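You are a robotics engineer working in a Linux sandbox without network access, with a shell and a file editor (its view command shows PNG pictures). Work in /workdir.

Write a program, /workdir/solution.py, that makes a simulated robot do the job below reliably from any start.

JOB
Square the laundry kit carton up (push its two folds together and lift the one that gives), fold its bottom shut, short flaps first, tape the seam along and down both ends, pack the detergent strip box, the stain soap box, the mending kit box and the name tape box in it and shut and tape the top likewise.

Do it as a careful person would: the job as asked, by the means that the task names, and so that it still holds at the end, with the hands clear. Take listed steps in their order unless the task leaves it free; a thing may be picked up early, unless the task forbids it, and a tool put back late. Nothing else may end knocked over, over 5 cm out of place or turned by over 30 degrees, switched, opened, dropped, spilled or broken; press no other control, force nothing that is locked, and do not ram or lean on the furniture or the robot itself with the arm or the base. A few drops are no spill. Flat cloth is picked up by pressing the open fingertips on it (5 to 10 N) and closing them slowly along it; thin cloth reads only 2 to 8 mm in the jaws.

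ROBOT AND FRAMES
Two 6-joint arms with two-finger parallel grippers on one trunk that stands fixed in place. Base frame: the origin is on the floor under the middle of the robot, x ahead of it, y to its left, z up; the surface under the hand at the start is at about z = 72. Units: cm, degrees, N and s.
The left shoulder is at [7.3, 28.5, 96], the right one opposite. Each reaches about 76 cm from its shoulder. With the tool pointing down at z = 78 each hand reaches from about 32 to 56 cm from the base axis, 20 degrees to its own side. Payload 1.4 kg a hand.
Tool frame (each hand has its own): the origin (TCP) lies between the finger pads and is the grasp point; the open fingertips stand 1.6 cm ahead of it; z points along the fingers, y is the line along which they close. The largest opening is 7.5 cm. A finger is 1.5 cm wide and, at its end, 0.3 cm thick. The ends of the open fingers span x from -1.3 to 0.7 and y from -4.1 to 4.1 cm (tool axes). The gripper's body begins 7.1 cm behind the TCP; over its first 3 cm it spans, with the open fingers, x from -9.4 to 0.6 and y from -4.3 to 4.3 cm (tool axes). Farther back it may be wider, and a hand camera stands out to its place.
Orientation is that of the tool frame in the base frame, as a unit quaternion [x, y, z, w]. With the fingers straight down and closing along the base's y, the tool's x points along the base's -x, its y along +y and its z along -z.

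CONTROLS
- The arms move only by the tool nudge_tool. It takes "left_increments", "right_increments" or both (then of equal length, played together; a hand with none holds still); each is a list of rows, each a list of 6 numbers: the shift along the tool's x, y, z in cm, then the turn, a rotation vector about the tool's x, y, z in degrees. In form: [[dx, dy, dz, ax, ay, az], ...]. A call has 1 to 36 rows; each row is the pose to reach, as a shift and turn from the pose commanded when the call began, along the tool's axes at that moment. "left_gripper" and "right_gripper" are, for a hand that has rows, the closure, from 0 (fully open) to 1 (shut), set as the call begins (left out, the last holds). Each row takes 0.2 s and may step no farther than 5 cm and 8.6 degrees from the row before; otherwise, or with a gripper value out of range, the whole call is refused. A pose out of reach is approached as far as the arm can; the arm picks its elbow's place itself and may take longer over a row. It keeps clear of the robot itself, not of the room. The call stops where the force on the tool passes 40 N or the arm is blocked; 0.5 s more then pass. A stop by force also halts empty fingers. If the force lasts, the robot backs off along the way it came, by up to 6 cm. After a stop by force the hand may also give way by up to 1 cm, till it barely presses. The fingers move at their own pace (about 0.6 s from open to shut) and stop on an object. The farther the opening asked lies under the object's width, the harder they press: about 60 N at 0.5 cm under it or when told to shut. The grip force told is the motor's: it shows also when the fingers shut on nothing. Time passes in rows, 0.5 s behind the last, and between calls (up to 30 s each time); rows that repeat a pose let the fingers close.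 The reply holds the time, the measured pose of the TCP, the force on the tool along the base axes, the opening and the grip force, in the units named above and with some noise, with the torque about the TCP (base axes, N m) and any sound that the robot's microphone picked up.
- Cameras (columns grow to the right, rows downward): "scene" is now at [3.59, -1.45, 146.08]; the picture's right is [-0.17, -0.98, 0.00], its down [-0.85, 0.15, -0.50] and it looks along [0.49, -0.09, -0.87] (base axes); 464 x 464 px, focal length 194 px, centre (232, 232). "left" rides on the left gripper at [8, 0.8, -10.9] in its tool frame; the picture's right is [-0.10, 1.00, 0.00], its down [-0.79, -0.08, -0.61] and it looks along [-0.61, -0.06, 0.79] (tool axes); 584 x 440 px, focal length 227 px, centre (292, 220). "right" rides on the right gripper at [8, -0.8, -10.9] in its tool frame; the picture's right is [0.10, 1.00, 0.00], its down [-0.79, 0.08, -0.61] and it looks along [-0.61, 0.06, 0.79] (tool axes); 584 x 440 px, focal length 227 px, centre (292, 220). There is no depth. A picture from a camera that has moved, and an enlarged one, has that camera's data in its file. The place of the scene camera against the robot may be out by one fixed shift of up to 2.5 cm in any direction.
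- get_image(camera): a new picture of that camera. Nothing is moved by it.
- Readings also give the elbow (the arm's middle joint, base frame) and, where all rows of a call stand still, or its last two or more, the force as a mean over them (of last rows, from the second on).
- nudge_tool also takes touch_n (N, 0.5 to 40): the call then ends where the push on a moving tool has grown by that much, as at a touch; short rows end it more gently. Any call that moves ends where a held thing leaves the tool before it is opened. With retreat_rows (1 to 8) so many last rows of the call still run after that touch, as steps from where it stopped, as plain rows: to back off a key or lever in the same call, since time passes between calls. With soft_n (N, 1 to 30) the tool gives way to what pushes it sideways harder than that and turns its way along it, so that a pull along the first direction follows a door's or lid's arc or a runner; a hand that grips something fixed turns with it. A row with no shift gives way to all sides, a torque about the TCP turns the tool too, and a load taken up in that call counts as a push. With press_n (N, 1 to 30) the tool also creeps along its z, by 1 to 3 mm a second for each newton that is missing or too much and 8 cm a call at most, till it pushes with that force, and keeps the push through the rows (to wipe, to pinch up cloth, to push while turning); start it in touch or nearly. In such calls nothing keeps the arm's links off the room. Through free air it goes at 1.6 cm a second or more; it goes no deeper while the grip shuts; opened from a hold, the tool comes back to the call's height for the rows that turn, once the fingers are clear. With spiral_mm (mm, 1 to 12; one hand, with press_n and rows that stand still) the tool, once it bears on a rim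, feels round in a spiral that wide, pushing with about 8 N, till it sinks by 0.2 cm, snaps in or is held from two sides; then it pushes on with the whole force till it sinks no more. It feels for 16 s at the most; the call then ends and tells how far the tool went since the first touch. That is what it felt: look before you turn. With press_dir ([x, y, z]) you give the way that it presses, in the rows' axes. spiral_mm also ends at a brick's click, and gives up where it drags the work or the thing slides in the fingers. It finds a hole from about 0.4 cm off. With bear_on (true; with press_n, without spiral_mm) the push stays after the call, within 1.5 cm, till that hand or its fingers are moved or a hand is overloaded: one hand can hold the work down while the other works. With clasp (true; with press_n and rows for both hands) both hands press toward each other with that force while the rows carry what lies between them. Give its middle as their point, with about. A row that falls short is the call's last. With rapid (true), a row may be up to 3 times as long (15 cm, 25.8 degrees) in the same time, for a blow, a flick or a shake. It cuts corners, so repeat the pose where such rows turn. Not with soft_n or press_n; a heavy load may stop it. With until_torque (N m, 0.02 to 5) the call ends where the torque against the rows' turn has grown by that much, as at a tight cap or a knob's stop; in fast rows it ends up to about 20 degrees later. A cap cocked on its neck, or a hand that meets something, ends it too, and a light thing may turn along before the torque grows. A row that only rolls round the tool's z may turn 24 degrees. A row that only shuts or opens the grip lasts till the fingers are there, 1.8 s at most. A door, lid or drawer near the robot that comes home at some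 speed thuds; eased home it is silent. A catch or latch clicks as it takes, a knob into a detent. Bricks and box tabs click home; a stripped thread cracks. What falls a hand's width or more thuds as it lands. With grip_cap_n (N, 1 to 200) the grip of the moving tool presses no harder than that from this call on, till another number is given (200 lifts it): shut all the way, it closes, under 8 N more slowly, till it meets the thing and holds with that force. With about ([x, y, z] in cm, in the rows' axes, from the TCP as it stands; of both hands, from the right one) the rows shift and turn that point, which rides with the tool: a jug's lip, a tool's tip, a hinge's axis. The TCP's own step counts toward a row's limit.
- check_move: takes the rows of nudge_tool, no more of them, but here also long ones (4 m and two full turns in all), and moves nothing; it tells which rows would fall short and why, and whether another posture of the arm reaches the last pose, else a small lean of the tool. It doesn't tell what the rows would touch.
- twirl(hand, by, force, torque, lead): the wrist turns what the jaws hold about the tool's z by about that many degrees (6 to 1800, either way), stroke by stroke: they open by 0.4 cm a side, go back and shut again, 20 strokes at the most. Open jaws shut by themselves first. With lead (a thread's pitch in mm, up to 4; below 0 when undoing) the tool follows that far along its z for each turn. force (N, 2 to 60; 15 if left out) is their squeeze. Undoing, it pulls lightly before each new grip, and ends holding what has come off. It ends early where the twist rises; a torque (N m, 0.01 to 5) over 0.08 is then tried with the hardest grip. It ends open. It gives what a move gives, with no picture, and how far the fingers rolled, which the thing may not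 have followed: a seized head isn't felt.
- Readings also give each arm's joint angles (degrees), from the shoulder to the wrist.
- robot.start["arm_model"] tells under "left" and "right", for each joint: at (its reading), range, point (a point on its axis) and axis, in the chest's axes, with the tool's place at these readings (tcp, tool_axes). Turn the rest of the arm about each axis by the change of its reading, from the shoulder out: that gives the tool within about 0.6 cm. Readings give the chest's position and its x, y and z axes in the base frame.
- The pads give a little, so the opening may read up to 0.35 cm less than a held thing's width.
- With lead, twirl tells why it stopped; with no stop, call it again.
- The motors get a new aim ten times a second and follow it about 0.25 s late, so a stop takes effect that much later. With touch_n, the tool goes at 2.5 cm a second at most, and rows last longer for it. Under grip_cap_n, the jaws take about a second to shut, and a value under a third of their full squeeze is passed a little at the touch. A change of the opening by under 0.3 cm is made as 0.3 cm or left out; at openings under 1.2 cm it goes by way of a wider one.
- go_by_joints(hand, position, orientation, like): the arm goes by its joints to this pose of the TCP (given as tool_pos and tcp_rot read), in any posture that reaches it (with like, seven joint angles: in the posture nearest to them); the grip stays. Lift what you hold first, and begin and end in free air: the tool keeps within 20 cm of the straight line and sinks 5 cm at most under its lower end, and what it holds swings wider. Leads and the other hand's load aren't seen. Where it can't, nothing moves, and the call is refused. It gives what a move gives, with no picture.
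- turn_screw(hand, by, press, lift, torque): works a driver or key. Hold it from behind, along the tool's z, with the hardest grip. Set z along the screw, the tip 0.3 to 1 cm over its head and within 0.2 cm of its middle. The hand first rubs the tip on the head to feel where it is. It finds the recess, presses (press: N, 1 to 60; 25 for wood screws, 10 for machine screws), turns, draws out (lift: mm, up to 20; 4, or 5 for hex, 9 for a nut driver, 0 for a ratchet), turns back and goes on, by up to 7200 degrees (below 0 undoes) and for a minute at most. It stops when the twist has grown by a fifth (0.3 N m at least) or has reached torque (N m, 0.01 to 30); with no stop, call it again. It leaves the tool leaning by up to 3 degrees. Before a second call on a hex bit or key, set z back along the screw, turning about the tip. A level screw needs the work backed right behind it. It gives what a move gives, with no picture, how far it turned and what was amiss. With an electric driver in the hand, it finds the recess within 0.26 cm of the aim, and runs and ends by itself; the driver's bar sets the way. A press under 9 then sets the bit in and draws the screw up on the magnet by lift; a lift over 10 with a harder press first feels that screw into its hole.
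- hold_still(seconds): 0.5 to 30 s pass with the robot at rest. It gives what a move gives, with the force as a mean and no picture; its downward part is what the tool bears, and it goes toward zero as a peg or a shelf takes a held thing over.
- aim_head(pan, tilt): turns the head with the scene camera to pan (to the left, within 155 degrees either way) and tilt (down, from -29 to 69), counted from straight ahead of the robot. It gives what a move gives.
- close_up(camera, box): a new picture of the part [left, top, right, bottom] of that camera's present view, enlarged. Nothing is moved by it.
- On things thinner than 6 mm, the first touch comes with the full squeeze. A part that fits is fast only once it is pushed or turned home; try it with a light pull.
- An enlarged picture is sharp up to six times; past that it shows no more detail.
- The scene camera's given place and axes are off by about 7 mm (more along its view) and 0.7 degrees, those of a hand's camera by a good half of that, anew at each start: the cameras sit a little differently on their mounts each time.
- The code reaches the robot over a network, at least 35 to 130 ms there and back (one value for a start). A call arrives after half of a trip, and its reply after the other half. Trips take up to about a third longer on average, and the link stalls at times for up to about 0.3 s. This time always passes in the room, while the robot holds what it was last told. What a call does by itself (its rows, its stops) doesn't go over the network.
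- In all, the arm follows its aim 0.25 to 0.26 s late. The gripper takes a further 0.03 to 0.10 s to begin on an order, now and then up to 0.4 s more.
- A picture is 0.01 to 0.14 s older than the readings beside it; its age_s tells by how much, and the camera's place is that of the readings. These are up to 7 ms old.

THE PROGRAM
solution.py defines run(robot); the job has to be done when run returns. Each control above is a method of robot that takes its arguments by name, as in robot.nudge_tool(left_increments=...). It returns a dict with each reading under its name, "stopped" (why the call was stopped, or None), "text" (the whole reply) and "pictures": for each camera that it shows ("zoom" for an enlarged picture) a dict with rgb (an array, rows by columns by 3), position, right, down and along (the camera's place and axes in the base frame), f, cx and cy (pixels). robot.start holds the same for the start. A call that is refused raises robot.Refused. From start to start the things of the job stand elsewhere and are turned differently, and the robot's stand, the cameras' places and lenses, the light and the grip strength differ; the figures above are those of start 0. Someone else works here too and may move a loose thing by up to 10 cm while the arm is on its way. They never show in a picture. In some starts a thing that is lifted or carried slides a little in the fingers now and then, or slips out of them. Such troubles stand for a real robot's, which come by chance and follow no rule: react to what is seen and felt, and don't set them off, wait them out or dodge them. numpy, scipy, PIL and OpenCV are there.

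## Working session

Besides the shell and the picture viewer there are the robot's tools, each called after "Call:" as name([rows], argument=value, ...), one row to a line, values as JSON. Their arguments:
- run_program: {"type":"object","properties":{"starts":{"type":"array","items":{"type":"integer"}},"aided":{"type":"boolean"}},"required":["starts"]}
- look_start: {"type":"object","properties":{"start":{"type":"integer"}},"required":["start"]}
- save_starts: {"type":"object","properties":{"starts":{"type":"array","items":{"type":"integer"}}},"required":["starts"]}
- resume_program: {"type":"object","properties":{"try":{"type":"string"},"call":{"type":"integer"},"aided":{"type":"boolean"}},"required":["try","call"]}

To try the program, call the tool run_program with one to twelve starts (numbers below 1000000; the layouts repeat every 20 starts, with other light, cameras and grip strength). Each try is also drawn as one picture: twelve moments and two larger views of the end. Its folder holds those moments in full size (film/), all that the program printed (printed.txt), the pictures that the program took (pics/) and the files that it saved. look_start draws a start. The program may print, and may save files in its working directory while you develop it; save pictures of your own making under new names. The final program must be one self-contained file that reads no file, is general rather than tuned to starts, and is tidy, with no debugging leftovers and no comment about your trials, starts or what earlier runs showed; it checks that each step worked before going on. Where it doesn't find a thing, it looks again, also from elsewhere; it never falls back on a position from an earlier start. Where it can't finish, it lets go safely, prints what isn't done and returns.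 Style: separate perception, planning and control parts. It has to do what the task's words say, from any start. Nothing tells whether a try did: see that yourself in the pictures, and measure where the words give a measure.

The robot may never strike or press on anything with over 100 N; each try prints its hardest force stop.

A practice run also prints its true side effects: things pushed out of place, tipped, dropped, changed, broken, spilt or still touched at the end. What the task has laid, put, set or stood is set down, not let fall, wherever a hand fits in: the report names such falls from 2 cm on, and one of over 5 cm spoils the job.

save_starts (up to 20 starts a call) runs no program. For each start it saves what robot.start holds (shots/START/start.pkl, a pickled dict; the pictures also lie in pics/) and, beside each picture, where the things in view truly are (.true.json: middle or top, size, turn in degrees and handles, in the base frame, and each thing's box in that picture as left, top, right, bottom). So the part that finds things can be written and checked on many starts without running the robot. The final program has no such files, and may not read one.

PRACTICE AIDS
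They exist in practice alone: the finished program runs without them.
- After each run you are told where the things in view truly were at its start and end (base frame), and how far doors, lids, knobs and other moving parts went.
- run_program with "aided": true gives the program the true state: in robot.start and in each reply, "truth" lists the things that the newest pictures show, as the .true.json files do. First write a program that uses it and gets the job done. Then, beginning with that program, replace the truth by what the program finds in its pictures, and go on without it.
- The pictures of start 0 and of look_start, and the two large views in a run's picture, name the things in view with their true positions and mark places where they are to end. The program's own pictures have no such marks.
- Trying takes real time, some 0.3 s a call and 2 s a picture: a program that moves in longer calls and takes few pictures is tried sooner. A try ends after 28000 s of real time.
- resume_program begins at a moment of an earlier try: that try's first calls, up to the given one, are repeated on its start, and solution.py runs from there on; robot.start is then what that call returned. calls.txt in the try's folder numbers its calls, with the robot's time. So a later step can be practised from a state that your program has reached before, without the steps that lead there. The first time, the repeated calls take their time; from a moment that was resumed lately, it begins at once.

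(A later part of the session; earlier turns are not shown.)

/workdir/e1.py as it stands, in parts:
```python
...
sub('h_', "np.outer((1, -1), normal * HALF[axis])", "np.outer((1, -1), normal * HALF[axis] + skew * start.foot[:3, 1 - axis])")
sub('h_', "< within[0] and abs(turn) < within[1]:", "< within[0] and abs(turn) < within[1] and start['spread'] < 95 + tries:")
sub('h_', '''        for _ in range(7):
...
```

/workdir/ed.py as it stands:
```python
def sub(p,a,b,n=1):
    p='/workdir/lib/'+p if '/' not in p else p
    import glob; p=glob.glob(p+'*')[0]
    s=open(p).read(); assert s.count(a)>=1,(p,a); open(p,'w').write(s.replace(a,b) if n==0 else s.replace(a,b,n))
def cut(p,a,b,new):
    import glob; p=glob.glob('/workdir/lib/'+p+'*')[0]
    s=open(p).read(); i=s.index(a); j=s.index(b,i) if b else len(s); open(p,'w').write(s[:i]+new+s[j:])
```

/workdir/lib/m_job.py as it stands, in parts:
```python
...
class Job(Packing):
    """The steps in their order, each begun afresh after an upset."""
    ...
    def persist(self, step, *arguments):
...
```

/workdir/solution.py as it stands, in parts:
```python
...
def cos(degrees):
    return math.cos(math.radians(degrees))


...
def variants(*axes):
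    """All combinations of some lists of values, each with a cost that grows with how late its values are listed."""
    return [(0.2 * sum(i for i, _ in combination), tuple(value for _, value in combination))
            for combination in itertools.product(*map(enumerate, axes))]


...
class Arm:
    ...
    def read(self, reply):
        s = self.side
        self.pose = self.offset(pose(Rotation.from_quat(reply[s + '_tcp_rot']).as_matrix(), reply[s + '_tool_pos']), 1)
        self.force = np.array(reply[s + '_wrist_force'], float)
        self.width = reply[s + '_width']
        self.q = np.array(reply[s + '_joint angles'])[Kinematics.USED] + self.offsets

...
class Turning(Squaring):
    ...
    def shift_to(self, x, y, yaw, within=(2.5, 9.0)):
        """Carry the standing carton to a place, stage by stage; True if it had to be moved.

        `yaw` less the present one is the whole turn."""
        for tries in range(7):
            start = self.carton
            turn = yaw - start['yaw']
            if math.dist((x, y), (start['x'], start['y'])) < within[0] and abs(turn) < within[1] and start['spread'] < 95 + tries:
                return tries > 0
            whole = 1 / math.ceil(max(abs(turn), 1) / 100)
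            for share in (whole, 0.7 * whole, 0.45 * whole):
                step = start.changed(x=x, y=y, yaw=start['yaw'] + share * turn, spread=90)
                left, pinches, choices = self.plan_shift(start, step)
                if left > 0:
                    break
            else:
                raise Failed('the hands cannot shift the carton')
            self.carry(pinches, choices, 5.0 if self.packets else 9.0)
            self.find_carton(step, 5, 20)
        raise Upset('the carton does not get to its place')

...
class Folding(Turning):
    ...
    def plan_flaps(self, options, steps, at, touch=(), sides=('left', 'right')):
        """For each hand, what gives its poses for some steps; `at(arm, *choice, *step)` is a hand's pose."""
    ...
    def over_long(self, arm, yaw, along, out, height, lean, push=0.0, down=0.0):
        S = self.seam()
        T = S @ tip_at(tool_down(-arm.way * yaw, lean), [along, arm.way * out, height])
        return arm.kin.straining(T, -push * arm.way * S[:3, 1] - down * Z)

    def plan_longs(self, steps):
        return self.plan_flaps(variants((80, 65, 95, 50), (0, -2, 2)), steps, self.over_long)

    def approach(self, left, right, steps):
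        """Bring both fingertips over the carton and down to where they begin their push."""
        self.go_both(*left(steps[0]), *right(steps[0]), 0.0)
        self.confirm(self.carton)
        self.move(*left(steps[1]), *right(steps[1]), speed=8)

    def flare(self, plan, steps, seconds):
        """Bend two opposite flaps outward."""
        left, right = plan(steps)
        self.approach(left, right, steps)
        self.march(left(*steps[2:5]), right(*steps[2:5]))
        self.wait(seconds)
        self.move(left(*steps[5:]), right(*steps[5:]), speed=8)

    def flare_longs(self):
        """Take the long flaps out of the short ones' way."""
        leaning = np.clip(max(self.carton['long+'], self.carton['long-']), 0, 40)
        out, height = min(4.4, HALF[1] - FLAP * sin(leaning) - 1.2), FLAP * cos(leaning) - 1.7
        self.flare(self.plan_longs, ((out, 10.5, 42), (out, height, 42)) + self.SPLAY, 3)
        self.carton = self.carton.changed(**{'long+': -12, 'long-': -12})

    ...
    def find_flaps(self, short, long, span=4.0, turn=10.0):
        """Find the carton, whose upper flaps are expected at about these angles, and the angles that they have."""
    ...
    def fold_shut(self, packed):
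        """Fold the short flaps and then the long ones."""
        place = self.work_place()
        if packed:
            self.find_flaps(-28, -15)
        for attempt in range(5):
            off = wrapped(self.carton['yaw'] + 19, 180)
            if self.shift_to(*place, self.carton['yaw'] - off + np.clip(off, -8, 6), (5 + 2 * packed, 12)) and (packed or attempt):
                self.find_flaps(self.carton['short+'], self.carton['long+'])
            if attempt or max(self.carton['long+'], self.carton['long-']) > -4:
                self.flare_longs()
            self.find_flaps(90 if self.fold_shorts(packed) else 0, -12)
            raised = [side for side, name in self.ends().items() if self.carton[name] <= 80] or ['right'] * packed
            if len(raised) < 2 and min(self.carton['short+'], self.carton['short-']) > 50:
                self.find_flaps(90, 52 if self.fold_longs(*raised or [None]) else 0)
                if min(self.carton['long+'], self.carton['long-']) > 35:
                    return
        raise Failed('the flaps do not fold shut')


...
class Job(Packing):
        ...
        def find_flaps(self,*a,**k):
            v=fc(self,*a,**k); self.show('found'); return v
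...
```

Call:
resume_program(try="113_start24", call=77, aided=true)

```text
start 24: the program crashed; ended at 316 s after 89 calls; force stops 0; side effects: none; picture: runs/114_start24/film.png
truly, at the start (base frame, cm): laundry kit carton middle [39.4, -11.1, 73.1], turned -87.0 degrees; detergent strip box middle [50.8, 8.8, 74.3], turned 100.0 degrees; laundry kit carton inside top [35.0, -11.3, 80.7], turned -87.0 degrees; stain soap box middle [48.2, 23.4, 74.4], turned -94.0 degrees; mending kit box middle [31.5, 13.5, 74.0], turned 153.0 degrees; name tape box middle [29.4, 22.9, 74.1], turned 175.0 degrees; laundry kit carton left bottom flap middle [30.8, -7.9, 73.7], turned to 0.0 degrees (shut 90.0, open 0.0); laundry kit carton front bottom flap middle [30.6, -11.5, 73.1], turned to 0.0 degrees (shut 90.0, open 0.0); laundry kit carton left wall middle [39.3, -7.6, 73.7], turned to 2.0 degrees (shut 90.0, open 0.0); laundry kit carton back bottom flap middle [31.2, -26.4, 74.0], turned to 0.0 degrees (shut 90.0, open 0.0); black work board middle [40.8, -19.5, 72.4], turned -87.0 degrees; laundry kit carton back wall middle [40.1, -26.0, 74.0], turned to 178.0 degrees (shut 90.0, open 0.0); laundry kit carton left top flap middle [47.8, -7.2, 73.7], turned to 0.0 degrees (shut 90.0, open 0.0); laundry kit carton front top flap middle [48.3, -10.7, 73.1], turned to 0.0 degrees (shut 90.0, open 0.0); laundry kit carton right wall middle [40.2, -29.6, 73.3], turned to 2.0 degrees (shut 90.0, open 0.0); laundry kit carton back top flap middle [49.0, -25.7, 74.0], turned to 0.0 degrees (shut 90.0, open 0.0)
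truly, at the end (base frame, cm): laundry kit carton middle [40.1, -2.6, 85.5], turned 168.0 degrees; detergent strip box middle [50.8, 8.9, 74.3], turned 100.0 degrees; laundry kit carton inside top [38.5, -10.1, 90.0], turned 168.0 degrees; stain soap box middle [48.2, 23.4, 74.4], turned -94.0 degrees; mending kit box middle [31.5, 13.5, 74.0], turned 153.0 degrees; name tape box middle [29.4, 22.9, 74.1], turned 175.0 degrees; laundry kit carton front bottom flap middle [40.2, -1.7, 94.3], turned to -13.2 degrees (shut 90.0, open 0.0); laundry kit carton right bottom flap middle [29.3, -8.4, 93.0], turned to 43.0 degrees (shut 90.0, open 0.0); laundry kit carton back bottom flap middle [35.2, -18.3, 94.3], turned to -15.6 degrees (shut 90.0, open 0.0); laundry kit carton left bottom flap middle [46.2, -11.4, 93.0], turned to 43.0 degrees (shut 90.0, open 0.0); laundry kit carton right wall middle [26.8, -7.6, 85.5], turned to 84.0 degrees (shut 90.0, open 0.0); laundry kit carton back wall middle [35.4, -17.2, 85.5], turned to 96.0 degrees (shut 90.0, open 0.0); laundry kit carton left wall middle [48.7, -12.2, 85.5], turned to 84.0 degrees (shut 90.0, open 0.0); laundry kit carton right top flap middle [26.8, -7.6, 77.1], turned to -0.0 degrees (shut 90.0, open 0.0); laundry kit carton back top flap middle [35.4, -17.2, 76.7], turned to 1.0 degrees (shut 90.0, open 0.0); laundry kit carton front top flap middle [40.0, -2.6, 76.7], turned to 0.7 degrees (shut 90.0, open 0.0)
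truly, parts that move: laundry kit carton left bottom flap turns from 90 (shut) to 0 (open) degrees: 0 at the start, 0 to 77.3 on the way, 43 at the end; laundry kit carton front bottom flap turns from 90 (shut) to 0 (open) degrees: 0 at the start, -37.2 to 3.8 on the way, -13.2 at the end; laundry kit carton left wall turns from 90 (shut) to 0 (open) degrees: 2 at the start, 2 to 134.9 on the way, 84 at the end; laundry kit carton back bottom flap turns from 90 (shut) to 0 (open) degrees: 0 at the start, -41.8 to 0 on the way, -15.6 at the end; laundry kit carton back wall turns from 90 (shut) to 0 (open) degrees: 178 at the start, 45.1 to 178 on the way, 96 at the end; laundry kit carton left top flap turns from 90 (shut) to 0 (open) degrees: 0 at the start, 0 to 1.5 on the way, 1.3 at the end; laundry kit carton front top flap turns from 90 (shut) to 0 (open) degrees: 0 at the start, -0.8 to 5 on the way, 0.7 at the end; laundry kit carton right wall turns from 90 (shut) to 0 (open) degrees: 2 at the start, 2 to 134.9 on the way, 84 at the end
resumed 113_start24 77 0.0
#166 316s fold_s 38,-10,86/-14 Bb=-16 Fb=-13 | 38,-10/-13 95,42,-23,41,-17 
Traceback (most recent call last):
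  File "solution.py", line 2574, in run
    logged(work, 1)
    ~~~~~~^^^^^^^^^
  File "solution.py", line 2555, in logged
    try: fn()
         ~~^^
  File "solution.py", line 2573, in work
    g.persist(g.fold_shut,len(g.steps)<5)
    ~~~~~~~~~^^^^^^^^^^^^^^^^^^^^^^^^^^^^
  File "solution.py", line 2541, in persist
    try: return _persist(self, step, *a)
                ~~~~~~~~^^^^^^^^^^^^^^^^
  File "solution.py", line 2332, in persist
    return step(*arguments)
  File "solution.py", line 1929, in fold_shut
    self.find_flaps(self.carton['short+'], self.carton['long+'])
    ~~~~~~~~~~~~~~~^^^^^^^^^^^^^^^^^^^^^^^^^^^^^^^^^^^^^^^^^^^^^
  File "solution.py", line 2571, in find_flaps
    v=fc(self,*a,**k); self.show('found'); return v
  File "solution.py", line 1915, in find_flaps
    free = [name for name in Carton.UPPER if name[0] == 'l' or carton[name] < 70] + ['spread'] * (carton.stance == 'stilts' and long < 20)
                                                                                    ~~~~~~~~~~~^~~~~~~~~~~~~~~~~~~~~~~~~~~~~~~~~~~~~~~~~~~
TypeError: can't multiply sequence by non-int of type 'numpy.bool'
```

```bash
cd /workdir; sed 's/ c=[^ ]*//g' runs/114*/log.txt | cut -c1-150 | sed -n '2,75p'
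```

```text
#78 L p=1.3,11.5,1.9 F=-1,1,-0 Bb=-10 Lw=93 C=0.5,0.1/1  
#79 R p=-1.1,-11.2,2.2 F=0,1,1 Lw=93 C=0.5,0.1/2  
#83 L p=1.1,11.0,-3.0 F=0,0,-0 R p=-1.2,-10.8,-3.0 F=1,-1,2 Lw=93 C=0.5,0.2/1  
#84 L p=1.1,9.0,-3.1 F=-1,1,0 R p=-1.1,-9.2,-3.2 F=1,-1,0 C=0.6,-0.1/1  
#85 L p=1.0,7.8,-2.8 F=1,3,1 R p=-1.0,-7.6,-2.7 F=0,-4,0 Bb=-4 Fb=4 Lw=98 C=0.9,0.1/-3  
  pinch 5.0 3.6 15.5
#86 L p=0.9,7.8,-2.3 F=0,3,-1 R p=-1.0,-7.6,-2.1 F=-0,-2,-1 Lw=99 C=0.9,0.1/-3  
#87 L p=1.6,7.5,-2.3 F=-2,4,-0 R p=-1.8,-7.6,-2.0 F=1,-3,0 Lw=98 C=1.0,-0.1/-8  
#88 L p=2.2,7.1,-2.4 F=-2,3,-1 R p=-2.6,-7.5,-1.9 F=1,-3,1 Lw=98 C=0.8,-0.3/-14  
#89 L p=2.9,6.6,-2.4 F=-2,5,-1 R p=-3.4,-7.5,-1.9 F=1,-3,0 Lw=96 C=0.6,-0.6/-19 tilt=3  
#90 L p=3.5,6.0,-2.4 F=-1,4,-2 R p=-4.2,-7.4,-1.9 F=0,-4,0 Lw=94 C=0.5,-0.9/-23 tilt=3  
#91 L p=3.6,5.9,-2.8 F=-1,5,2 R p=-4.3,-7.5,-2.5 F=-2,-3,2 C=0.5,-0.9/-24  
#92 L p=4.7,7.4,-3.2 F=1,1,-0 R p=-5.6,-9.3,-3.0 F=0,-1,1 Bb=-10 C=0.1,-1.2/-25  
#93 L p=5.5,8.9,1.5 F=-1,-1,-0 R p=-6.4,-10.8,1.8 F=-0,0,-0 C=0.1,-1.2/-25  
flare_longs
  pair 3.8 ((80, 2), (80, 0))
#100 L p=1.7,4.5,10.2 F=0,-0,1 C=0.4,0.0/1  
#101 R p=-0.1,-4.5,10.5 F=-1,-1,-0 C=0.4,0.0/1  
#105 L p=1.9,4.4,5.6 F=2,-2,2 R p=-0.1,-4.5,6.1 F=-1,-1,2 Fb=1 C=0.4,0.0/1  
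#106 L p=2.0,6.8,6.1 F=2,-2,2 R p=0.2,-6.8,5.8 F=1,2,2 Bb=-21 Fb=-7 C=0.4,0.8/4  
#107 L p=1.9,8.1,5.7 F=0,-4,1 R p=0.1,-8.6,5.5 F=1,4,3 Bb=-32 Fb=-17 Lw=86 C=0.3,0.7/3  
#108 L p=1.9,8.8,5.4 F=-2,-5,2 R p=0.1,-8.8,5.4 F=1,5,2 Fb=-21 Lw=86 C=0.3,0.8/4  
#109 L p=1.8,10.3,4.4 F=-3,-6,0 R p=0.2,-10.1,4.7 F=2,6,0 Bb=-42 Fb=-37 Lw=85 C=0.3,0.4/4  
#111 L p=1.8,6.5,6.0 F=-1,1,-0 R p=-0.1,-6.4,5.9 F=-1,-1,-0 Bb=-21 Fb=-18 Lw=85 C=0.3,0.6/3  
#112 L p=1.8,6.5,10.9 F=-1,1,-1 R p=0.0,-6.3,11.2 F=-1,-1,-1 Lw=85 C=0.3,0.6/3  
fold_shorts
  pair 1.4 ((85, 0), (85, 0))
#113 L p=-14.1,-0.4,9.3 F=0,-1,0 Lw=85 C=0.3,0.6/3  
#114 R p=14.1,0.7,9.7 F=-1,-1,-1 Lw=85 C=0.3,0.6/3  
#118 L p=-13.8,-0.4,5.4 F=-1,-0,1 R p=13.5,0.6,5.5 F=2,1,1 Lw=85 C=0.3,0.6/3  
#119 L p=-13.5,-0.6,5.3 F=-1,2,-0 R p=13.5,0.5,5.4 F=1,0,-0 Lw=85 C=0.3,0.6/3  
#120 L p=-11.4,-0.4,5.2 F=-2,1,-0 R p=11.7,0.6,5.3 F=-1,-1,-1 Lb=4 Lw=84 Rb=4 C=0.3,0.6/4  
#121 L p=-10.3,-0.4,4.9 F=-4,-0,1 R p=10.5,0.6,5.1 F=5,1,4 Lb=13 Lw=83 Rb=11 C=0.5,0.5/3  
#122 L p=-10.2,-0.3,4.8 F=-5,-0,2 R p=9.9,0.3,5.0 F=2,0,0 Lw=82 C=0.5,0.4/2  
#123 L p=-8.6,-0.2,4.0 F=-6,-2,2 R p=9.5,0.2,4.3 F=6,1,6 Lb=21 Lw=82 Rb=30 C=0.5,0.5/2  
#124 L p=-8.3,0.2,3.8 F=-6,-1,1 R p=8.5,0.0,3.9 F=4,1,2 Lb=33 Lw=82 Rb=36 C=0.3,0.5/0  
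#125 L p=-7.0,0.2,2.6 F=-5,-2,2 R p=6.7,-0.1,2.3 F=5,1,3 Lb=64 Lw=82 Rb=56 C=0.4,0.4/0  
#127 L p=-6.3,0.3,1.1 F=-5,-0,5 R p=6.3,0.1,1.4 F=3,-1,13 Fb=-23 Lb=74 Lw=82 Rb=73 C=0.3,0.6/0  STOP ow 3: the arm would meet the other arm; short by 
#128 L p=-6.4,0.3,0.7 F=-1,2,12 R p=6.6,0.1,1.2 F=-2,-3,16 Bb=-28 Fb=-27 Lb=77 Lw=83 Rb=77 C=0.3,0.7/0  STOP in row 8 (right hand): the force on the t
#129 L p=-6.6,0.2,0.7 F=-1,3,12 R p=7.0,0.2,1.3 F=-4,-5,8 Lw=83 C=0.3,0.7/0  
#130 L p=-6.6,0.2,0.7 F=1,4,11 R p=7.0,0.2,1.3 F=-4,-3,8 Lw=83 C=0.4,0.7/0  
#131 L p=-6.8,0.0,3.9 F=3,-1,0 R p=8.2,0.7,4.9 F=1,0,0 Bb=-21 Fb=-18 Lb=43 Lw=83 Rb=48 C=0.5,0.5/1  
#132 L p=-6.6,-0.7,10.8 F=-0,0,-0 R p=7.9,0.9,11.9 F=0,1,-0 Lw=83 Rb=43 C=0.5,0.5/1  
#140 279s found 37,-10,86/-13 Bb=-21 Fb=-18 Lb=43 Lw=83 Rb=43 | 37,-9/-10 97,42,-23,41,-17 
carry
#141 L p=2.7,13.4,2.0 F=1,-0,-0 Lw=83 C=0.4,-0.2/-2  
#142 R p=-2.6,-13.5,2.0 F=-0,-0,0 Lw=83 C=0.4,-0.2/-3  
#146 L p=2.7,13.0,-2.9 F=-0,1,-0 R p=-2.6,-12.8,-2.8 F=0,-1,1 Lw=83 C=0.4,-0.2/-3  
#147 L p=1.7,9.1,-3.1 F=-2,-1,0 R p=-1.9,-9.1,-3.0 F=-1,-1,0 Bb=-17 Lw=83 C=0.4,-0.0/-3  
#148 L p=1.5,7.4,-2.6 F=-0,2,-0 R p=-1.6,-7.9,-2.7 F=-1,-2,-1 Bb=-10 Fb=-6 Lw=83 C=0.6,0.0/-2  
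  pinch 5.0 2.4 15.7
#149 L p=1.4,7.5,-2.1 F=-1,2,1 R p=-1.5,-8.0,-2.0 F=-0,-1,-1 Lw=83 C=0.7,0.1/-2  
#150 L p=1.4,7.4,-2.0 F=-1,3,-0 R p=-1.6,-7.9,-1.9 F=0,-2,-0 Lw=83 C=0.7,0.1/-3  
#151 L p=1.5,7.2,-2.0 F=-1,3,1 R p=-1.6,-8.0,-1.9 F=2,-3,1 Lw=82 C=0.7,-0.0/-3  
#152 L p=1.5,7.1,-2.0 F=-1,3,-0 R p=-1.9,-8.1,-1.9 F=1,-3,-0 Lw=82 C=0.6,-0.1/-4  
#153 L p=1.5,7.0,-2.0 F=-1,3,-0 R p=-2.0,-8.2,-2.0 F=1,-1,-1 Lw=82 C=0.5,-0.1/-4  
#154 L p=1.4,7.1,-2.5 F=1,3,1 R p=-1.8,-8.2,-2.4 F=0,-3,0 Lw=84 C=0.5,-0.2/-4  
#155 L p=2.6,11.3,-3.1 F=-1,-1,-1 R p=-3.2,-12.1,-3.0 F=0,1,0 Bb=-16 Fb=-13 Lw=84 C=0.7,-0.3/-4  
#156 L p=3.1,12.8,1.7 F=-0,-0,-0 R p=-3.6,-13.6,1.9 F=-0,0,0 Lw=84 C=0.7,-0.3/-4  
#166 316s fold_s 38,-10,86/-14 Bb=-16 Fb=-13 | 38,-10/-13 95,42,-23,41,-17 
```

```bash
cd /workdir; python3 - <<'EOF'
from ed import *
sub('i_',"['spread'] * (carton.stance == 'stilts' and long < 20)","['spread'] * int(carton.stance == 'stilts' and long < 20)")
sub('h_'," and abs(turn) < within[1] and start['spread'] < 95 + tries:"," and abs(turn) < within[1]:")
cut('i_','    def plan_longs(self, steps):','    def approach','''    def plan_longs(self, steps):
        return self.plan_flaps(variants((80, 65, 95, 50), (0, -2, 2)), steps, self.over_long)

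    def plan_splay(self, steps):
        """Pulling the long walls apart along a diagonal takes the shear out of a limp tube."""
        spread = self.carton['spread']
        skew = self.carton.limp * (np.clip(0.35 + 0.12 * (spread - 90), 0, 1.5) + 7.5 * cos(spread))
        return self.plan_flaps(variants((80, 65, 95, 50)), steps, lambda arm, yaw, *step: self.over_long(arm, yaw, -arm.way * skew, *step))

''')
sub('i_',"self.flare(self.plan_longs, (","self.flare(self.plan_splay, (")
sub('i_','''            if self.shift_to(*place, self.carton['yaw'] - off + np.clip(off, -8, 6), (5 + 2 * packed, 12)) and (packed or attempt):
                self.find_flaps(self.carton['short+'], self.carton['long+'])
            if attempt or max(self.carton['long+'], self.carton['long-']) > -4:
                self.flare_longs()
''','''            if self.shift_to(*place, self.carton['yaw'] - off + np.clip(off, -8, 6), (5 + 2 * packed, 12)) and (packed or attempt):
                self.find_flaps(self.carton['short+'], self.carton['long+'])
            for again in range(3):
                if self.carton['spread'] > 94 or max(self.carton['long+'], self.carton['long-']) > -4 or (attempt and not again):
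                    self.flare_longs()
                    self.find_flaps(self.carton['short+'], -18)
''')
EOF
./mkj x3; python3 -c "import ast;ast.parse(open('solution.py').read())"
```

```text
(no output)
```

Call:
resume_program(try="114_start24", call=140, aided=true)

```text
start 24: the program ran to its end; ended at 756 s after 275 calls; force stops 0; side effects: none; picture: runs/115_start24/film.png
truly, at the start (base frame, cm): laundry kit carton middle [39.4, -11.1, 73.1], turned -87.0 degrees; detergent strip box middle [50.8, 8.8, 74.3], turned 100.0 degrees; laundry kit carton inside top [35.0, -11.3, 80.7], turned -87.0 degrees; stain soap box middle [48.2, 23.4, 74.4], turned -94.0 degrees; mending kit box middle [31.5, 13.5, 74.0], turned 153.0 degrees; name tape box middle [29.4, 22.9, 74.1], turned 175.0 degrees; laundry kit carton left bottom flap middle [30.8, -7.9, 73.7], turned to 0.0 degrees (shut 90.0, open 0.0); laundry kit carton front bottom flap middle [30.6, -11.5, 73.1], turned to 0.0 degrees (shut 90.0, open 0.0); laundry kit carton left wall middle [39.3, -7.6, 73.7], turned to 2.0 degrees (shut 90.0, open 0.0); laundry kit carton back bottom flap middle [31.2, -26.4, 74.0], turned to 0.0 degrees (shut 90.0, open 0.0); black work board middle [40.8, -19.5, 72.4], turned -87.0 degrees; laundry kit carton back wall middle [40.1, -26.0, 74.0], turned to 178.0 degrees (shut 90.0, open 0.0); laundry kit carton left top flap middle [47.8, -7.2, 73.7], turned to 0.0 degrees (shut 90.0, open 0.0); laundry kit carton front top flap middle [48.3, -10.7, 73.1], turned to 0.0 degrees (shut 90.0, open 0.0); laundry kit carton right wall middle [40.2, -29.6, 73.3], turned to 2.0 degrees (shut 90.0, open 0.0); laundry kit carton back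 top flap middle [49.0, -25.7, 74.0], turned to 0.0 degrees (shut 90.0, open 0.0)
truly, at the end (base frame, cm): laundry kit carton middle [40.5, -1.8, 85.5], turned 158.0 degrees; detergent strip box middle [50.8, 8.9, 74.3], turned 100.0 degrees; stain soap box middle [48.2, 23.5, 74.4], turned -94.0 degrees; mending kit box middle [31.6, 13.5, 74.0], turned 153.0 degrees; name tape box middle [29.4, 22.9, 74.1], turned 175.0 degrees; laundry kit carton front bottom flap middle [39.4, -4.6, 92.9], turned to 53.5 degrees (shut 90.0, open 0.0); laundry kit carton right bottom flap middle [31.0, -6.1, 89.5], turned to 100.2 degrees (shut 90.0, open 0.0); laundry kit carton back bottom flap middle [36.3, -13.3, 92.9], turned to 53.5 degrees (shut 90.0, open 0.0); laundry kit carton right wall middle [27.5, -4.8, 85.5], turned to 91.3 degrees (shut 90.0, open 0.0); laundry kit carton left bottom flap middle [44.7, -11.8, 89.5], turned to 100.7 degrees (shut 90.0, open 0.0); laundry kit carton back wall middle [35.1, -16.1, 85.5], turned to 88.7 degrees (shut 90.0, open 0.0); laundry kit carton left wall middle [48.2, -13.2, 85.5], turned to 91.3 degrees (shut 90.0, open 0.0); laundry kit carton front top flap middle [40.5, -1.8, 76.7], turned to 1.2 degrees (shut 90.0, open 0.0); laundry kit carton right top flap middle [27.5, -4.7, 77.1], turned to -0.0 degrees (shut 90.0, open 0.0); laundry kit carton back top flap middle [35.1, -16.1, 76.7], turned to 0.4 degrees (shut 90.0, open 0.0); laundry kit carton left top flap middle [48.1, -13.1, 77.1], turned to 0.8 degrees (shut 90.0, open 0.0)
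truly, parts that move: laundry kit carton left bottom flap turns from 90 (shut) to 0 (open) degrees: 0 at the start, 0 to 165.2 on the way, 100.7 at the end; laundry kit carton front bottom flap turns from 90 (shut) to 0 (open) degrees: 0 at the start, -37.2 to 90.7 on the way, 53.5 at the end; laundry kit carton left wall turns from 90 (shut) to 0 (open) degrees: 2 at the start, 2 to 98.6 on the way, 91.3 at the end; laundry kit carton back bottom flap turns from 90 (shut) to 0 (open) degrees: 0 at the start, -41.8 to 90.8 on the way, 53.5 at the end; laundry kit carton back wall turns from 90 (shut) to 0 (open) degrees: 178 at the start, 81.4 to 178 on the way, 88.7 at the end; laundry kit carton left top flap turns from 90 (shut) to 0 (open) degrees: 0 at the start, 0 to 1.4 on the way, 0.8 at the end; laundry kit carton front top flap turns from 90 (shut) to 0 (open) degrees: 0 at the start, -0.8 to 4.5 on the way, 1.2 at the end; laundry kit carton right wall turns from 90 (shut) to 0 (open) degrees: 2 at the start, 2 to 98.6 on the way, 91.3 at the end
resumed 113_start24 77 86.9
#352 756s fold_s 38,-9,86/-22 | 37,-9/-22 90,90,53,90,50
```

```bash
cd /workdir; sed 's/ c=[^ ]*//g' runs/115*/log.txt | awk '/^flare_longs/{f=7;print;next} /^fold_shorts|^carry/{f=0;print;next} /found/{print;next} f>0&&/L p=.*R p=/{print;f--}' | cut -c1-140 | head -60
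```

```text
carry
flare_longs
#107 L p=0.0,4.5,5.8 F=1,-0,0 R p=-0.3,-4.5,6.2 F=-0,1,0 Lw=76 C=0.4,0.3/-4  
#108 L p=0.5,7.2,5.8 F=0,-0,3 R p=-0.2,-6.9,5.8 F=0,1,0 Bb=-20 Fb=-16 Lw=76 C=0.3,0.3/-4  
#109 L p=0.3,8.5,5.4 F=1,-3,1 R p=-0.2,-8.6,5.5 F=-1,1,1 Bb=-31 Fb=-27 Lw=78 C=0.3,0.2/-4  
#110 L p=0.1,9.7,4.9 F=0,-5,1 R p=-0.2,-9.7,4.9 F=0,5,2 Bb=-40 Fb=-34 Lw=80 C=0.1,0.4/-4  
#112 L p=0.2,6.5,6.1 F=-2,0,0 R p=-0.4,-6.4,6.0 F=-1,-1,-1 Bb=-20 Fb=-17 Lw=80 C=0.1,0.4/-4  
#113 L p=0.3,6.4,11.1 F=-2,1,-1 R p=-0.3,-6.5,11.0 F=-1,-1,-1 Lw=80 C=0.1,0.4/-4  
#119 341s found 37,-9,86/-28 Bb=-20 Fb=-17 Lb=42 Lw=80 Rb=42 | 36,-9/-25 92,54,-20,34,-17 
fold_shorts
#141 375s found 37,-9,86/-28 | 37,-9/-25 98,42,-21,41,-16 
flare_longs
#147 L p=-0.3,4.5,5.9 F=1,-1,0 R p=0.3,-4.5,6.1 F=0,1,0 Lw=82 C=0.3,0.0/-2  
#148 L p=-0.1,7.1,5.6 F=1,-1,1 R p=0.5,-7.1,5.7 F=-0,0,0 Lw=82 C=0.3,0.1/-2  
#149 L p=-0.3,8.5,5.5 F=3,-2,-0 R p=0.3,-8.4,5.6 F=2,2,0 Bb=-28 Fb=-27 Lw=82 C=0.3,0.1/-2  
#150 L p=-0.3,9.7,4.9 F=1,-5,-0 R p=0.4,-9.9,4.9 F=-0,2,1 Bb=-39 Fb=-35 Lw=83 C=0.2,0.1/-2  
#152 L p=-0.4,6.5,6.1 F=-2,-1,-0 R p=0.4,-6.5,6.1 F=1,0,-1 Bb=-20 Fb=-18 Lw=83 C=0.2,0.1/-2  
#153 L p=-0.3,6.5,11.2 F=-2,0,-1 R p=0.4,-6.4,11.0 F=0,-1,-1 Lw=83 C=0.2,0.1/-2  
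#159 405s found 37,-9,86/-28 | 37,-9/-25 97,42,-24,41,-17 
flare_longs
#165 L p=-0.4,4.5,5.8 F=2,-1,0 R p=0.3,-4.6,6.2 F=-0,-0,0 Lw=83 C=0.2,0.1/-2  
#166 L p=-0.2,7.2,5.8 F=-0,1,-0 R p=0.4,-7.1,5.6 F=0,1,1 Lw=83 C=0.2,0.1/-2  
#167 L p=-0.2,8.4,5.6 F=1,-1,0 R p=0.4,-8.5,5.5 F=1,3,2 Bb=-28 Fb=-25 Lw=83 C=0.2,0.1/-2  
#168 L p=-0.1,8.8,5.3 F=-0,-1,2 R p=0.4,-8.9,5.3 F=-1,2,1 Fb=-29 Lw=84 C=0.2,-0.0/-2  
#169 L p=-0.2,9.8,4.7 F=1,-5,1 R p=0.4,-9.8,4.8 F=1,4,0 Bb=-38 Fb=-37 Lw=84 C=0.2,0.1/-2  
#171 L p=-0.4,6.4,6.1 F=-1,-0,-1 R p=0.4,-6.4,6.1 F=-1,-1,0 Bb=-20 Fb=-19 Lw=84 C=0.2,0.1/-2  
#172 L p=-0.3,6.4,11.0 F=-2,-1,-2 R p=0.4,-6.4,11.1 F=-0,-0,1 Lw=84 C=0.2,0.1/-2  
#178 436s found 37,-9,86/-28 Lw=84 | 37,-9/-26 96,42,-21,41,-17 
flare_longs
#184 L p=-0.3,4.4,5.8 F=2,1,0 R p=0.4,-4.5,6.0 F=-1,-0,1 Lw=84 C=0.3,0.1/-2  
#185 L p=-0.2,7.4,5.8 F=1,-1,2 R p=0.3,-7.1,5.8 F=0,-0,1 Lw=84 C=0.3,0.2/-1  
#186 L p=-0.3,8.5,5.6 F=-1,-2,0 R p=0.4,-8.5,5.6 F=-0,1,1 Bb=-28 Fb=-25 Lw=84 C=0.2,0.2/-1  
#187 L p=-0.3,9.7,5.0 F=-0,-3,2 R p=0.5,-9.8,4.9 F=-0,3,2 Bb=-38 Fb=-35 Lw=84 C=0.2,0.2/-1  
#189 L p=-0.3,6.4,6.3 F=-0,-0,-0 R p=0.3,-6.6,6.0 F=0,-1,0 Bb=-20 Fb=-19 Lw=84 C=0.2,0.2/-1  
#190 L p=-0.4,6.5,10.9 F=-3,0,-1 R p=0.4,-6.5,11.0 F=-0,-1,-1 Lw=84 C=0.2,0.2/-1  
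#196 467s found 37,-9,86/-27 | 37,-9/-26 96,42,-24,41,-17 
fold_shorts
#222 505s found 38,-9,86/-28 Lb=47 Rb=47 | 37,-9/-26 95,46,-24,46,-17 
flare_longs
#228 L p=-0.4,4.5,5.8 F=1,-0,1 R p=0.3,-4.5,6.0 F=1,-0,0 Lw=84 C=0.3,0.1/-1  
#229 L p=-0.0,7.2,5.7 F=1,-1,1 R p=0.4,-7.1,5.8 F=-0,1,-0 Lw=84 C=0.3,0.1/-1  
#230 L p=-0.4,8.4,5.6 F=1,-1,0 R p=0.3,-8.5,5.5 F=-0,4,2 Bb=-28 Fb=-26 Lw=85 C=0.2,0.0/-1  
#231 L p=-0.4,9.8,5.0 F=0,-4,0 R p=0.4,-9.8,4.9 F=0,3,1 Bb=-38 Fb=-35 Lw=86 C=0.2,0.1/-1  
#233 L p=-0.3,6.5,6.1 F=-1,1,-1 R p=0.4,-6.5,6.0 F=-1,-2,-0 Bb=-20 Fb=-19 Lw=86 C=0.2,0.1/-1  
#234 L p=-0.3,6.5,11.0 F=-1,-1,-1 R p=0.4,-6.4,11.0 F=0,-0,-0 Lw=86 C=0.2,0.1/-1  
#240 536s found 37,-9,86/-27 | 37,-9/-26 94,46,-24,45,-17 
fold_shorts
#266 576s found 38,-9,86/-26 | 37,-9/-25 95,47,-21,46,-16 
flare_longs
#272 L p=-0.4,4.5,5.8 F=2,-0,0 R p=0.3,-4.4,6.0 F=0,0,0 Lw=84 C=0.4,0.3/-1  
#273 L p=-0.1,7.2,5.6 F=0,-1,0 R p=0.3,-7.1,5.7 F=0,1,1 Lw=84 C=0.3,0.1/-1  
#274 L p=-0.4,8.5,5.7 F=-2,-2,0 R p=0.4,-8.6,5.5 F=-1,3,1 Bb=-29 Fb=-25 Lw=85 C=0.2,0.1/-1  
#275 L p=-0.4,9.8,4.9 F=2,-2,4 R p=0.4,-9.8,5.0 F=1,4,2 Bb=-37 Bt=0 Fb=-36 Lw=85 C=0.2,0.0/-1  
#277 L p=-0.3,6.3,6.1 F=-2,-0,-1 R p=0.2,-6.5,5.9 F=-1,-0,-0 Bb=-20 Fb=-19 Lw=85 C=0.2,0.0/-1  
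#278 L p=-0.3,6.4,11.1 F=-2,1,-1 R p=0.4,-6.4,11.0 F=-1,-1,-1 Lw=85 C=0.2,0.0/-1  
#284 607s found 37,-9,86/-26 | 37,-9/-24 94,47,-22,47,-17 
flare_longs
#290 L p=-0.4,4.5,5.9 F=2,-0,0 R p=0.4,-4.5,6.0 F=-0,-1,1 Lw=85 C=0.3,0.1/-1  
#291 L p=-0.0,7.2,5.8 F=1,-0,1 R p=0.3,-7.2,5.8 F=1,1,0 Lw=85 C=0.3,0.1/-1  
#292 L p=-0.4,8.5,5.4 F=2,-3,-0 R p=0.4,-8.5,5.5 F=-2,3,1 Bb=-29 Fb=-26 Lw=86 C=0.2,0.1/-1  
```

```bash
cd /workdir; python3 - <<'EOF'
from ed import *
sub('i_',"np.clip(0.35 + 0.12 * (spread - 90), 0, 1.5)","np.clip(0.9 + 0.33 * (spread - 90), 0.2, 3.4)")
sub('x3',"        g.persist(g.fold_shut","""        if len(g.steps)>5:
            ps=Job.plan_splay
            def once(self,steps):
                Job.plan_splay=ps
                return self.plan_flaps(variants((80, 65, 95, 50)), steps, lambda arm, yaw, *step: self.over_long(arm, yaw, arm.way * 1.3, *step))
            Job.plan_splay=once
        g.persist(g.fold_shut""")
EOF
./mkj x3
```

```text
(no output)
```

Call:
resume_program(try="113_start24", call=77, aided=true)

```text
start 24: the program ran to its end; ended at 369 s after 93 calls; force stops 0; side effects: none; picture: runs/116_start24/film.png
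truly, at the start (base frame, cm): laundry kit carton middle [39.4, -11.1, 73.1], turned -87.0 degrees; detergent strip box middle [50.8, 8.8, 74.3], turned 100.0 degrees; laundry kit carton inside top [35.0, -11.3, 80.7], turned -87.0 degrees; stain soap box middle [48.2, 23.4, 74.4], turned -94.0 degrees; mending kit box middle [31.5, 13.5, 74.0], turned 153.0 degrees; name tape box middle [29.4, 22.9, 74.1], turned 175.0 degrees; laundry kit carton left bottom flap middle [30.8, -7.9, 73.7], turned to 0.0 degrees (shut 90.0, open 0.0); laundry kit carton front bottom flap middle [30.6, -11.5, 73.1], turned to 0.0 degrees (shut 90.0, open 0.0); laundry kit carton left wall middle [39.3, -7.6, 73.7], turned to 2.0 degrees (shut 90.0, open 0.0); laundry kit carton back bottom flap middle [31.2, -26.4, 74.0], turned to 0.0 degrees (shut 90.0, open 0.0); black work board middle [40.8, -19.5, 72.4], turned -87.0 degrees; laundry kit carton back wall middle [40.1, -26.0, 74.0], turned to 178.0 degrees (shut 90.0, open 0.0); laundry kit carton left top flap middle [47.8, -7.2, 73.7], turned to 0.0 degrees (shut 90.0, open 0.0); laundry kit carton front top flap middle [48.3, -10.7, 73.1], turned to 0.0 degrees (shut 90.0, open 0.0); laundry kit carton right wall middle [40.2, -29.6, 73.3], turned to 2.0 degrees (shut 90.0, open 0.0); laundry kit carton back top flap middle [49.0, -25.7, 74.0], turned to 0.0 degrees (shut 90.0, open 0.0)
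truly, at the end (base frame, cm): laundry kit carton middle [38.1, -2.0, 85.5], turned 170.0 degrees; detergent strip box middle [50.8, 8.9, 74.3], turned 100.0 degrees; stain soap box middle [48.2, 23.4, 74.4], turned -94.0 degrees; mending kit box middle [31.5, 13.5, 74.0], turned 153.0 degrees; name tape box middle [29.4, 22.9, 74.1], turned 175.0 degrees; laundry kit carton front bottom flap middle [37.6, -5.1, 92.9], turned to 53.4 degrees (shut 90.0, open 0.0); laundry kit carton right bottom flap middle [29.8, -8.3, 89.7], turned to 98.5 degrees (shut 90.0, open 0.0); laundry kit carton back bottom flap middle [36.6, -14.3, 92.9], turned to 53.5 degrees (shut 90.0, open 0.0); laundry kit carton right wall middle [26.1, -7.8, 85.5], turned to 92.0 degrees (shut 90.0, open 0.0); laundry kit carton left bottom flap middle [44.4, -11.0, 89.5], turned to 101.0 degrees (shut 90.0, open 0.0); laundry kit carton back wall middle [36.1, -17.3, 85.5], turned to 88.0 degrees (shut 90.0, open 0.0); laundry kit carton front top flap middle [38.1, -2.1, 76.7], turned to 1.2 degrees (shut 90.0, open 0.0); laundry kit carton left wall middle [48.1, -11.5, 85.5], turned to 92.0 degrees (shut 90.0, open 0.0); laundry kit carton right top flap middle [26.1, -7.8, 77.1], turned to -0.0 degrees (shut 90.0, open 0.0); laundry kit carton back top flap middle [36.1, -17.3, 76.7], turned to 0.2 degrees (shut 90.0, open 0.0); laundry kit carton left top flap middle [48.0, -11.5, 77.1], turned to 1.3 degrees (shut 90.0, open 0.0)
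truly, parts that move: laundry kit carton left bottom flap turns from 90 (shut) to 0 (open) degrees: 0 at the start, 0 to 165.8 on the way, 101 at the end; laundry kit carton front bottom flap turns from 90 (shut) to 0 (open) degrees: 0 at the start, -38.3 to 90.6 on the way, 53.4 at the end; laundry kit carton left wall turns from 90 (shut) to 0 (open) degrees: 2 at the start, 2 to 100.6 on the way, 92 at the end; laundry kit carton back bottom flap turns from 90 (shut) to 0 (open) degrees: 0 at the start, -41.2 to 90.6 on the way, 53.5 at the end; laundry kit carton back wall turns from 90 (shut) to 0 (open) degrees: 178 at the start, 79.4 to 178 on the way, 88 at the end; laundry kit carton left top flap turns from 90 (shut) to 0 (open) degrees: 0 at the start, 0 to 1.4 on the way, 1.3 at the end; laundry kit carton front top flap turns from 90 (shut) to 0 (open) degrees: 0 at the start, -1.7 to 2.7 on the way, 1.2 at the end; laundry kit carton right wall turns from 90 (shut) to 0 (open) degrees: 2 at the start, 2 to 100.6 on the way, 92 at the end
resumed 113_start24 77 0.0
#170 369s fold_s 37,-10,86/-9 | 36,-10/-10 90,90,59,90,53
```

```bash
cd /workdir; sed 's/ c=[^ ]*//g' runs/116*/log.txt | awk '/^flare_longs/{f=5;print;next} /^fold_shorts|^carry/{f=0;print;next} /found/{print;next} f>0&&/L p=.*R p=/{if(f<3)print;f--}' | cut -c1-140 | head -40
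```

```text
carry
flare_longs
#108 L p=1.3,8.8,5.5 F=-0,-4,6 R p=-1.2,-8.8,5.4 F=1,4,-1 Fb=-21 Lw=87 C=0.1,0.8/3  
#109 L p=1.2,10.4,4.4 F=-0,-4,3 R p=-1.1,-10.1,4.7 F=1,7,2 Bb=-41 Bt=3 Fb=-38 Lw=86 C=0.1,0.4/3  
#118 254s found 37,-10,86/-10 Bb=-21 Fb=-19 Lw=86 | 37,-10/-9 94,0,-22,1,-19 
fold_shorts
#149 317s found 37,-10,86/-9 Lb=101 Lw=92 Rb=99 | 36,-10/-10 87,90,-21,90,-20 
#170 369s found 37,-10,86/-9 Bb=54 Fb=53 | 36,-10/-10 90,90,59,90,53 
```

Call:
resume_program(try="113_start22", call=607, aided=true)

```text
start 22: the program crashed; ended at 1913 s after 342 calls; force stops 0; side effects: none; picture: runs/117_start22/film.png
truly, at the start (base frame, cm): laundry kit carton middle [34.8, -2.1, 73.1], turned -90.0 degrees; detergent strip box middle [54.9, 22.7, 74.1], turned 0.0 degrees; laundry kit carton inside top [30.4, -2.0, 80.7], turned -90.0 degrees; stain soap box middle [39.9, 16.8, 74.4], turned -84.0 degrees; mending kit box middle [31.0, 20.4, 74.0], turned -87.0 degrees; name tape box middle [33.1, 32.0, 74.1], turned -91.0 degrees; laundry kit carton front bottom flap middle [25.9, -2.0, 73.1], turned to 0.0 degrees (shut 90.0, open 0.0); laundry kit carton left bottom flap middle [26.3, 1.5, 73.7], turned to 0.0 degrees (shut 90.0, open 0.0); laundry kit carton back bottom flap middle [25.8, -17.0, 74.0], turned to 0.0 degrees (shut 90.0, open 0.0); laundry kit carton left wall middle [34.8, 1.4, 73.7], turned to 2.0 degrees (shut 90.0, open 0.0); laundry kit carton back wall middle [34.7, -17.1, 74.0], turned to 178.0 degrees (shut 90.0, open 0.0); black work board middle [35.7, -10.6, 72.4], turned -90.0 degrees; laundry kit carton right bottom flap middle [26.2, -20.5, 73.3], turned to -0.0 degrees (shut 90.0, open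 0.0); laundry kit carton right wall middle [34.7, -20.6, 73.3], turned to 2.0 degrees (shut 90.0, open 0.0); laundry kit carton left top flap middle [43.3, 1.4, 73.7], turned to 0.0 degrees (shut 90.0, open 0.0); laundry kit carton front top flap middle [43.7, -2.2, 73.1], turned to 0.0 degrees (shut 90.0, open 0.0)
truly, at the end (base frame, cm): laundry kit carton middle [31.7, -5.2, 78.1], turned 12.0 degrees; detergent strip box middle [36.6, -8.9, 75.0], turned 12.0 degrees; stain soap box middle [35.8, -14.8, 75.0], turned 10.0 degrees; mending kit box middle [36.4, -8.6, 77.5], turned 10.0 degrees; name tape box middle [34.8, -14.5, 77.7], turned -168.0 degrees; laundry kit carton front top flap middle [31.8, -5.4, 87.0], turned to 2.6 degrees (shut 90.0, open 0.0); laundry kit carton left top flap middle [25.9, -14.3, 82.1], turned to 100.5 degrees (shut 90.0, open 0.0); laundry kit carton left wall middle [22.2, -15.0, 78.1], turned to 90.7 degrees (shut 90.0, open 0.0); laundry kit carton back top flap middle [34.8, -21.1, 86.9], turned to -12.8 degrees (shut 90.0, open 0.0); laundry kit carton right top flap middle [40.6, -11.2, 84.1], turned to 70.9 degrees (shut 90.0, open 0.0); laundry kit carton front bottom flap middle [32.5, -9.0, 73.1], turned to 90.0 degrees (shut 90.0, open 0.0); laundry kit carton back wall middle [34.6, -20.3, 78.1], turned to 89.3 degrees (shut 90.0, open 0.0); black work board middle [35.7, -10.6, 72.4], turned -90.0 degrees; laundry kit carton back bottom flap middle [33.9, -16.6, 73.1], turned to 90.0 degrees (shut 90.0, open 0.0); laundry kit carton right wall middle [44.1, -10.5, 78.1], turned to 90.7 degrees (shut 90.0, open 0.0); laundry kit carton right bottom flap middle [40.4, -11.2, 73.4], turned to 89.7 degrees (shut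 90.0, open 0.0)
truly, parts that move: laundry kit carton front bottom flap turns from 90 (shut) to 0 (open) degrees: 0 at the start, -36.6 to 90.8 on the way, 90 at the end; laundry kit carton left bottom flap turns from 90 (shut) to 0 (open) degrees: 0 at the start, 0 to 161 on the way, 94.6 at the end; laundry kit carton back bottom flap turns from 90 (shut) to 0 (open) degrees: 0 at the start, -40.3 to 90.7 on the way, 90 at the end; laundry kit carton left wall turns from 90 (shut) to 0 (open) degrees: 2 at the start, 2 to 134.9 on the way, 90.7 at the end; laundry kit carton back wall turns from 90 (shut) to 0 (open) degrees: 178 at the start, 45.1 to 178 on the way, 89.3 at the end; laundry kit carton right bottom flap turns from 90 (shut) to 0 (open) degrees: -0 at the start, -0 to 163 on the way, 89.7 at the end; laundry kit carton right wall turns from 90 (shut) to 0 (open) degrees: 2 at the start, 2 to 134.9 on the way, 90.7 at the end; laundry kit carton left top flap turns from 90 (shut) to 0 (open) degrees: 0 at the start, -58.2 to 165.6 on the way, 100.5 at the end
resumed 113_start22 607 0.0
#949 1913s fold_s 33,-13,78/11 | 34,-13/11 90,67,3,90,-13 
Traceback (most recent call last):
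  File "solution.py", line 2588, in run
    logged(work, 1)
    ~~~~~~^^^^^^^^^
  File "solution.py", line 2563, in logged
    try: fn()
         ~~^^
  File "solution.py", line 2587, in work
    g.persist(g.fold_shut,len(g.steps)<5)
    ~~~~~~~~~^^^^^^^^^^^^^^^^^^^^^^^^^^^^
  File "solution.py", line 2549, in persist
    try: return _persist(self, step, *a)
                ~~~~~~~~^^^^^^^^^^^^^^^^
  File "solution.py", line 2340, in persist
    return step(*arguments)
  File "solution.py", line 1946, in fold_shut
    raise Failed('the flaps do not fold shut')
<run_path>.Failed: the flaps do not fold shut
```

```bash
cd /workdir; sed 's/ c=[^ ]*//g' runs/117*/log.txt | cut -c1-140 | head -50
```

```text
#611 1196s found 34,-2,78/-30 Bt=-20 Fb=90 Ft=-19 Lb=95 Lt=-31 Lw=91 Rt=-31 | 35,-2/-30 90,-31,-17,-12,-20 
#635 1255s found 34,-2,78/-30 Bb=90 Lt=99 Rb=90 Rt=71 | 36,-2/-31 90,70,-22,90,-21 
fold_over
  plan fold_over right 2.9 (85, 26, 7.3)
#636 L p=-2.9,11.8,10.7 F=0,-1,1 R p=7.3,-2.9,11.0 F=0,0,-0 Bb=90 Bt=-20 Ft=-19 Lt=99 Rb=90 Rt=71 C=-1.3,-0.6/1  
#640 R p=7.1,-3.0,3.2 F=-0,0,0 Fb=90 C=-1.3,-0.6/1  
#641 R p=7.3,-2.9,-0.9 F=-0,-0,4 Rt=104 C=-1.3,-0.6/1  
#642 L p=-3.1,10.9,6.1 F=0,-0,-1 C=-1.3,-0.6/1  
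#643 L p=-2.2,9.3,5.8 F=-2,2,4 Ft=-10 C=-1.3,-0.6/1  
#644 L p=-1.8,7.5,5.6 F=0,2,3 Ft=4 C=-1.3,-0.6/1  
#645 L p=-2.0,6.2,4.6 F=1,2,1 Ft=11 C=-1.6,-1.1/3  
#646 L p=-2.3,4.7,4.0 F=1,4,-0 Rt=108 C=-2.4,-2.7/11  
#647 L p=-2.1,3.4,2.8 F=-1,3,2 C=-3.0,-4.5/20  
#648 R p=7.1,-3.0,3.9 F=-0,-0,-0 Rt=78 C=-3.0,-4.7/20  
#649 R p=7.3,-3.0,10.8 F=0,-1,-1 Lb=95 C=-3.0,-4.7/20  
#650 R p=-0.0,-12.0,10.9 F=1,2,-1 C=-2.9,-4.7/20  
#651 R p=-0.1,-11.4,6.3 F=0,-1,2 C=-3.0,-4.7/20  
#652 R p=0.0,-8.9,6.0 F=-1,-2,-0 C=-2.9,-4.7/20  
#653 R p=0.1,-7.4,5.7 F=-0,0,1 C=-2.9,-4.7/20  
#654 R p=0.0,-6.0,4.8 F=0,1,1 C=-2.9,-4.7/20  
#655 R p=-0.0,-4.7,4.1 F=1,0,-0 C=-2.9,-4.7/20  
#656 R p=-0.0,-3.3,2.9 F=-0,2,1 C=-2.9,-4.7/20  
#665 1315s found 30,-5,78/-9 Ft=2 | 32,-5/-9 90,70,1,90,-25 
#681 1339s found 30,-4,78/-11 Ft=-17 | 31,-5/-11 90,68,-19,90,-25 
#704 1397s found 30,-4,78/-10 | 31,-4/-11 90,70,-21,90,-22 
fold_over
  plan fold_over right 3.0 (85, 26, 7.3)
#705 L p=-2.8,12.1,11.1 F=-1,0,-2 R p=7.3,-2.9,11.1 F=-0,-1,-1 Ft=-17 Rt=71 C=-1.5,-0.1/1  
#709 R p=7.2,-2.9,3.2 F=0,1,2 C=-1.4,-0.1/1  
#710 R p=7.3,-3.0,-0.9 F=-1,-0,2 Rt=103 C=-1.4,-0.1/1  
#711 L p=-3.1,11.2,6.5 F=0,0,0 C=-1.4,-0.1/1  
#712 L p=-2.4,9.2,6.0 F=-2,3,4 Ft=-9 C=-1.4,-0.1/1  
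#713 L p=-2.1,7.6,5.4 F=-2,3,3 Ft=5 C=-1.4,-0.1/1  
#714 L p=-1.9,6.3,4.4 F=2,2,0 Ft=10 C=-1.6,-0.6/3  
#715 L p=-2.2,4.7,4.2 F=-1,3,2 C=-2.0,-2.3/12  
#716 L p=-2.2,3.4,2.7 F=0,3,1 C=-2.1,-3.9/20  
#717 R p=7.4,-3.0,3.9 F=0,1,-1 Ft=6 Rt=74 C=-2.1,-4.4/21  
#718 R p=7.3,-3.0,10.8 F=0,0,-1 C=-2.1,-4.4/22  
#719 R p=0.1,-11.9,11.0 F=1,1,0 C=-2.1,-4.4/22  
#720 R p=-0.2,-11.4,6.2 F=-1,-0,-0 C=-2.1,-4.4/21  
#721 R p=0.1,-8.8,6.1 F=0,-1,-1 C=-2.1,-4.4/21  
#722 R p=0.1,-7.5,5.5 F=1,-0,0 C=-2.1,-4.4/21  
#723 R p=0.0,-6.0,4.9 F=1,0,0 C=-2.1,-4.5/21  
#724 R p=-0.1,-4.4,4.1 F=1,1,1 C=-2.1,-4.5/21  
#725 R p=0.1,-3.6,3.0 F=0,-0,2 C=-2.1,-4.5/21  
#734 1457s found 28,-8,78/10 Ft=2 | 30,-9/9 90,70,4,90,-24 
  pinch 9.0 5.6 15.6
  pinch 13.4 10.1 15.4
  pinch 9.0 7.0 15.3
  pinch 12.0 10.1 15.2
```

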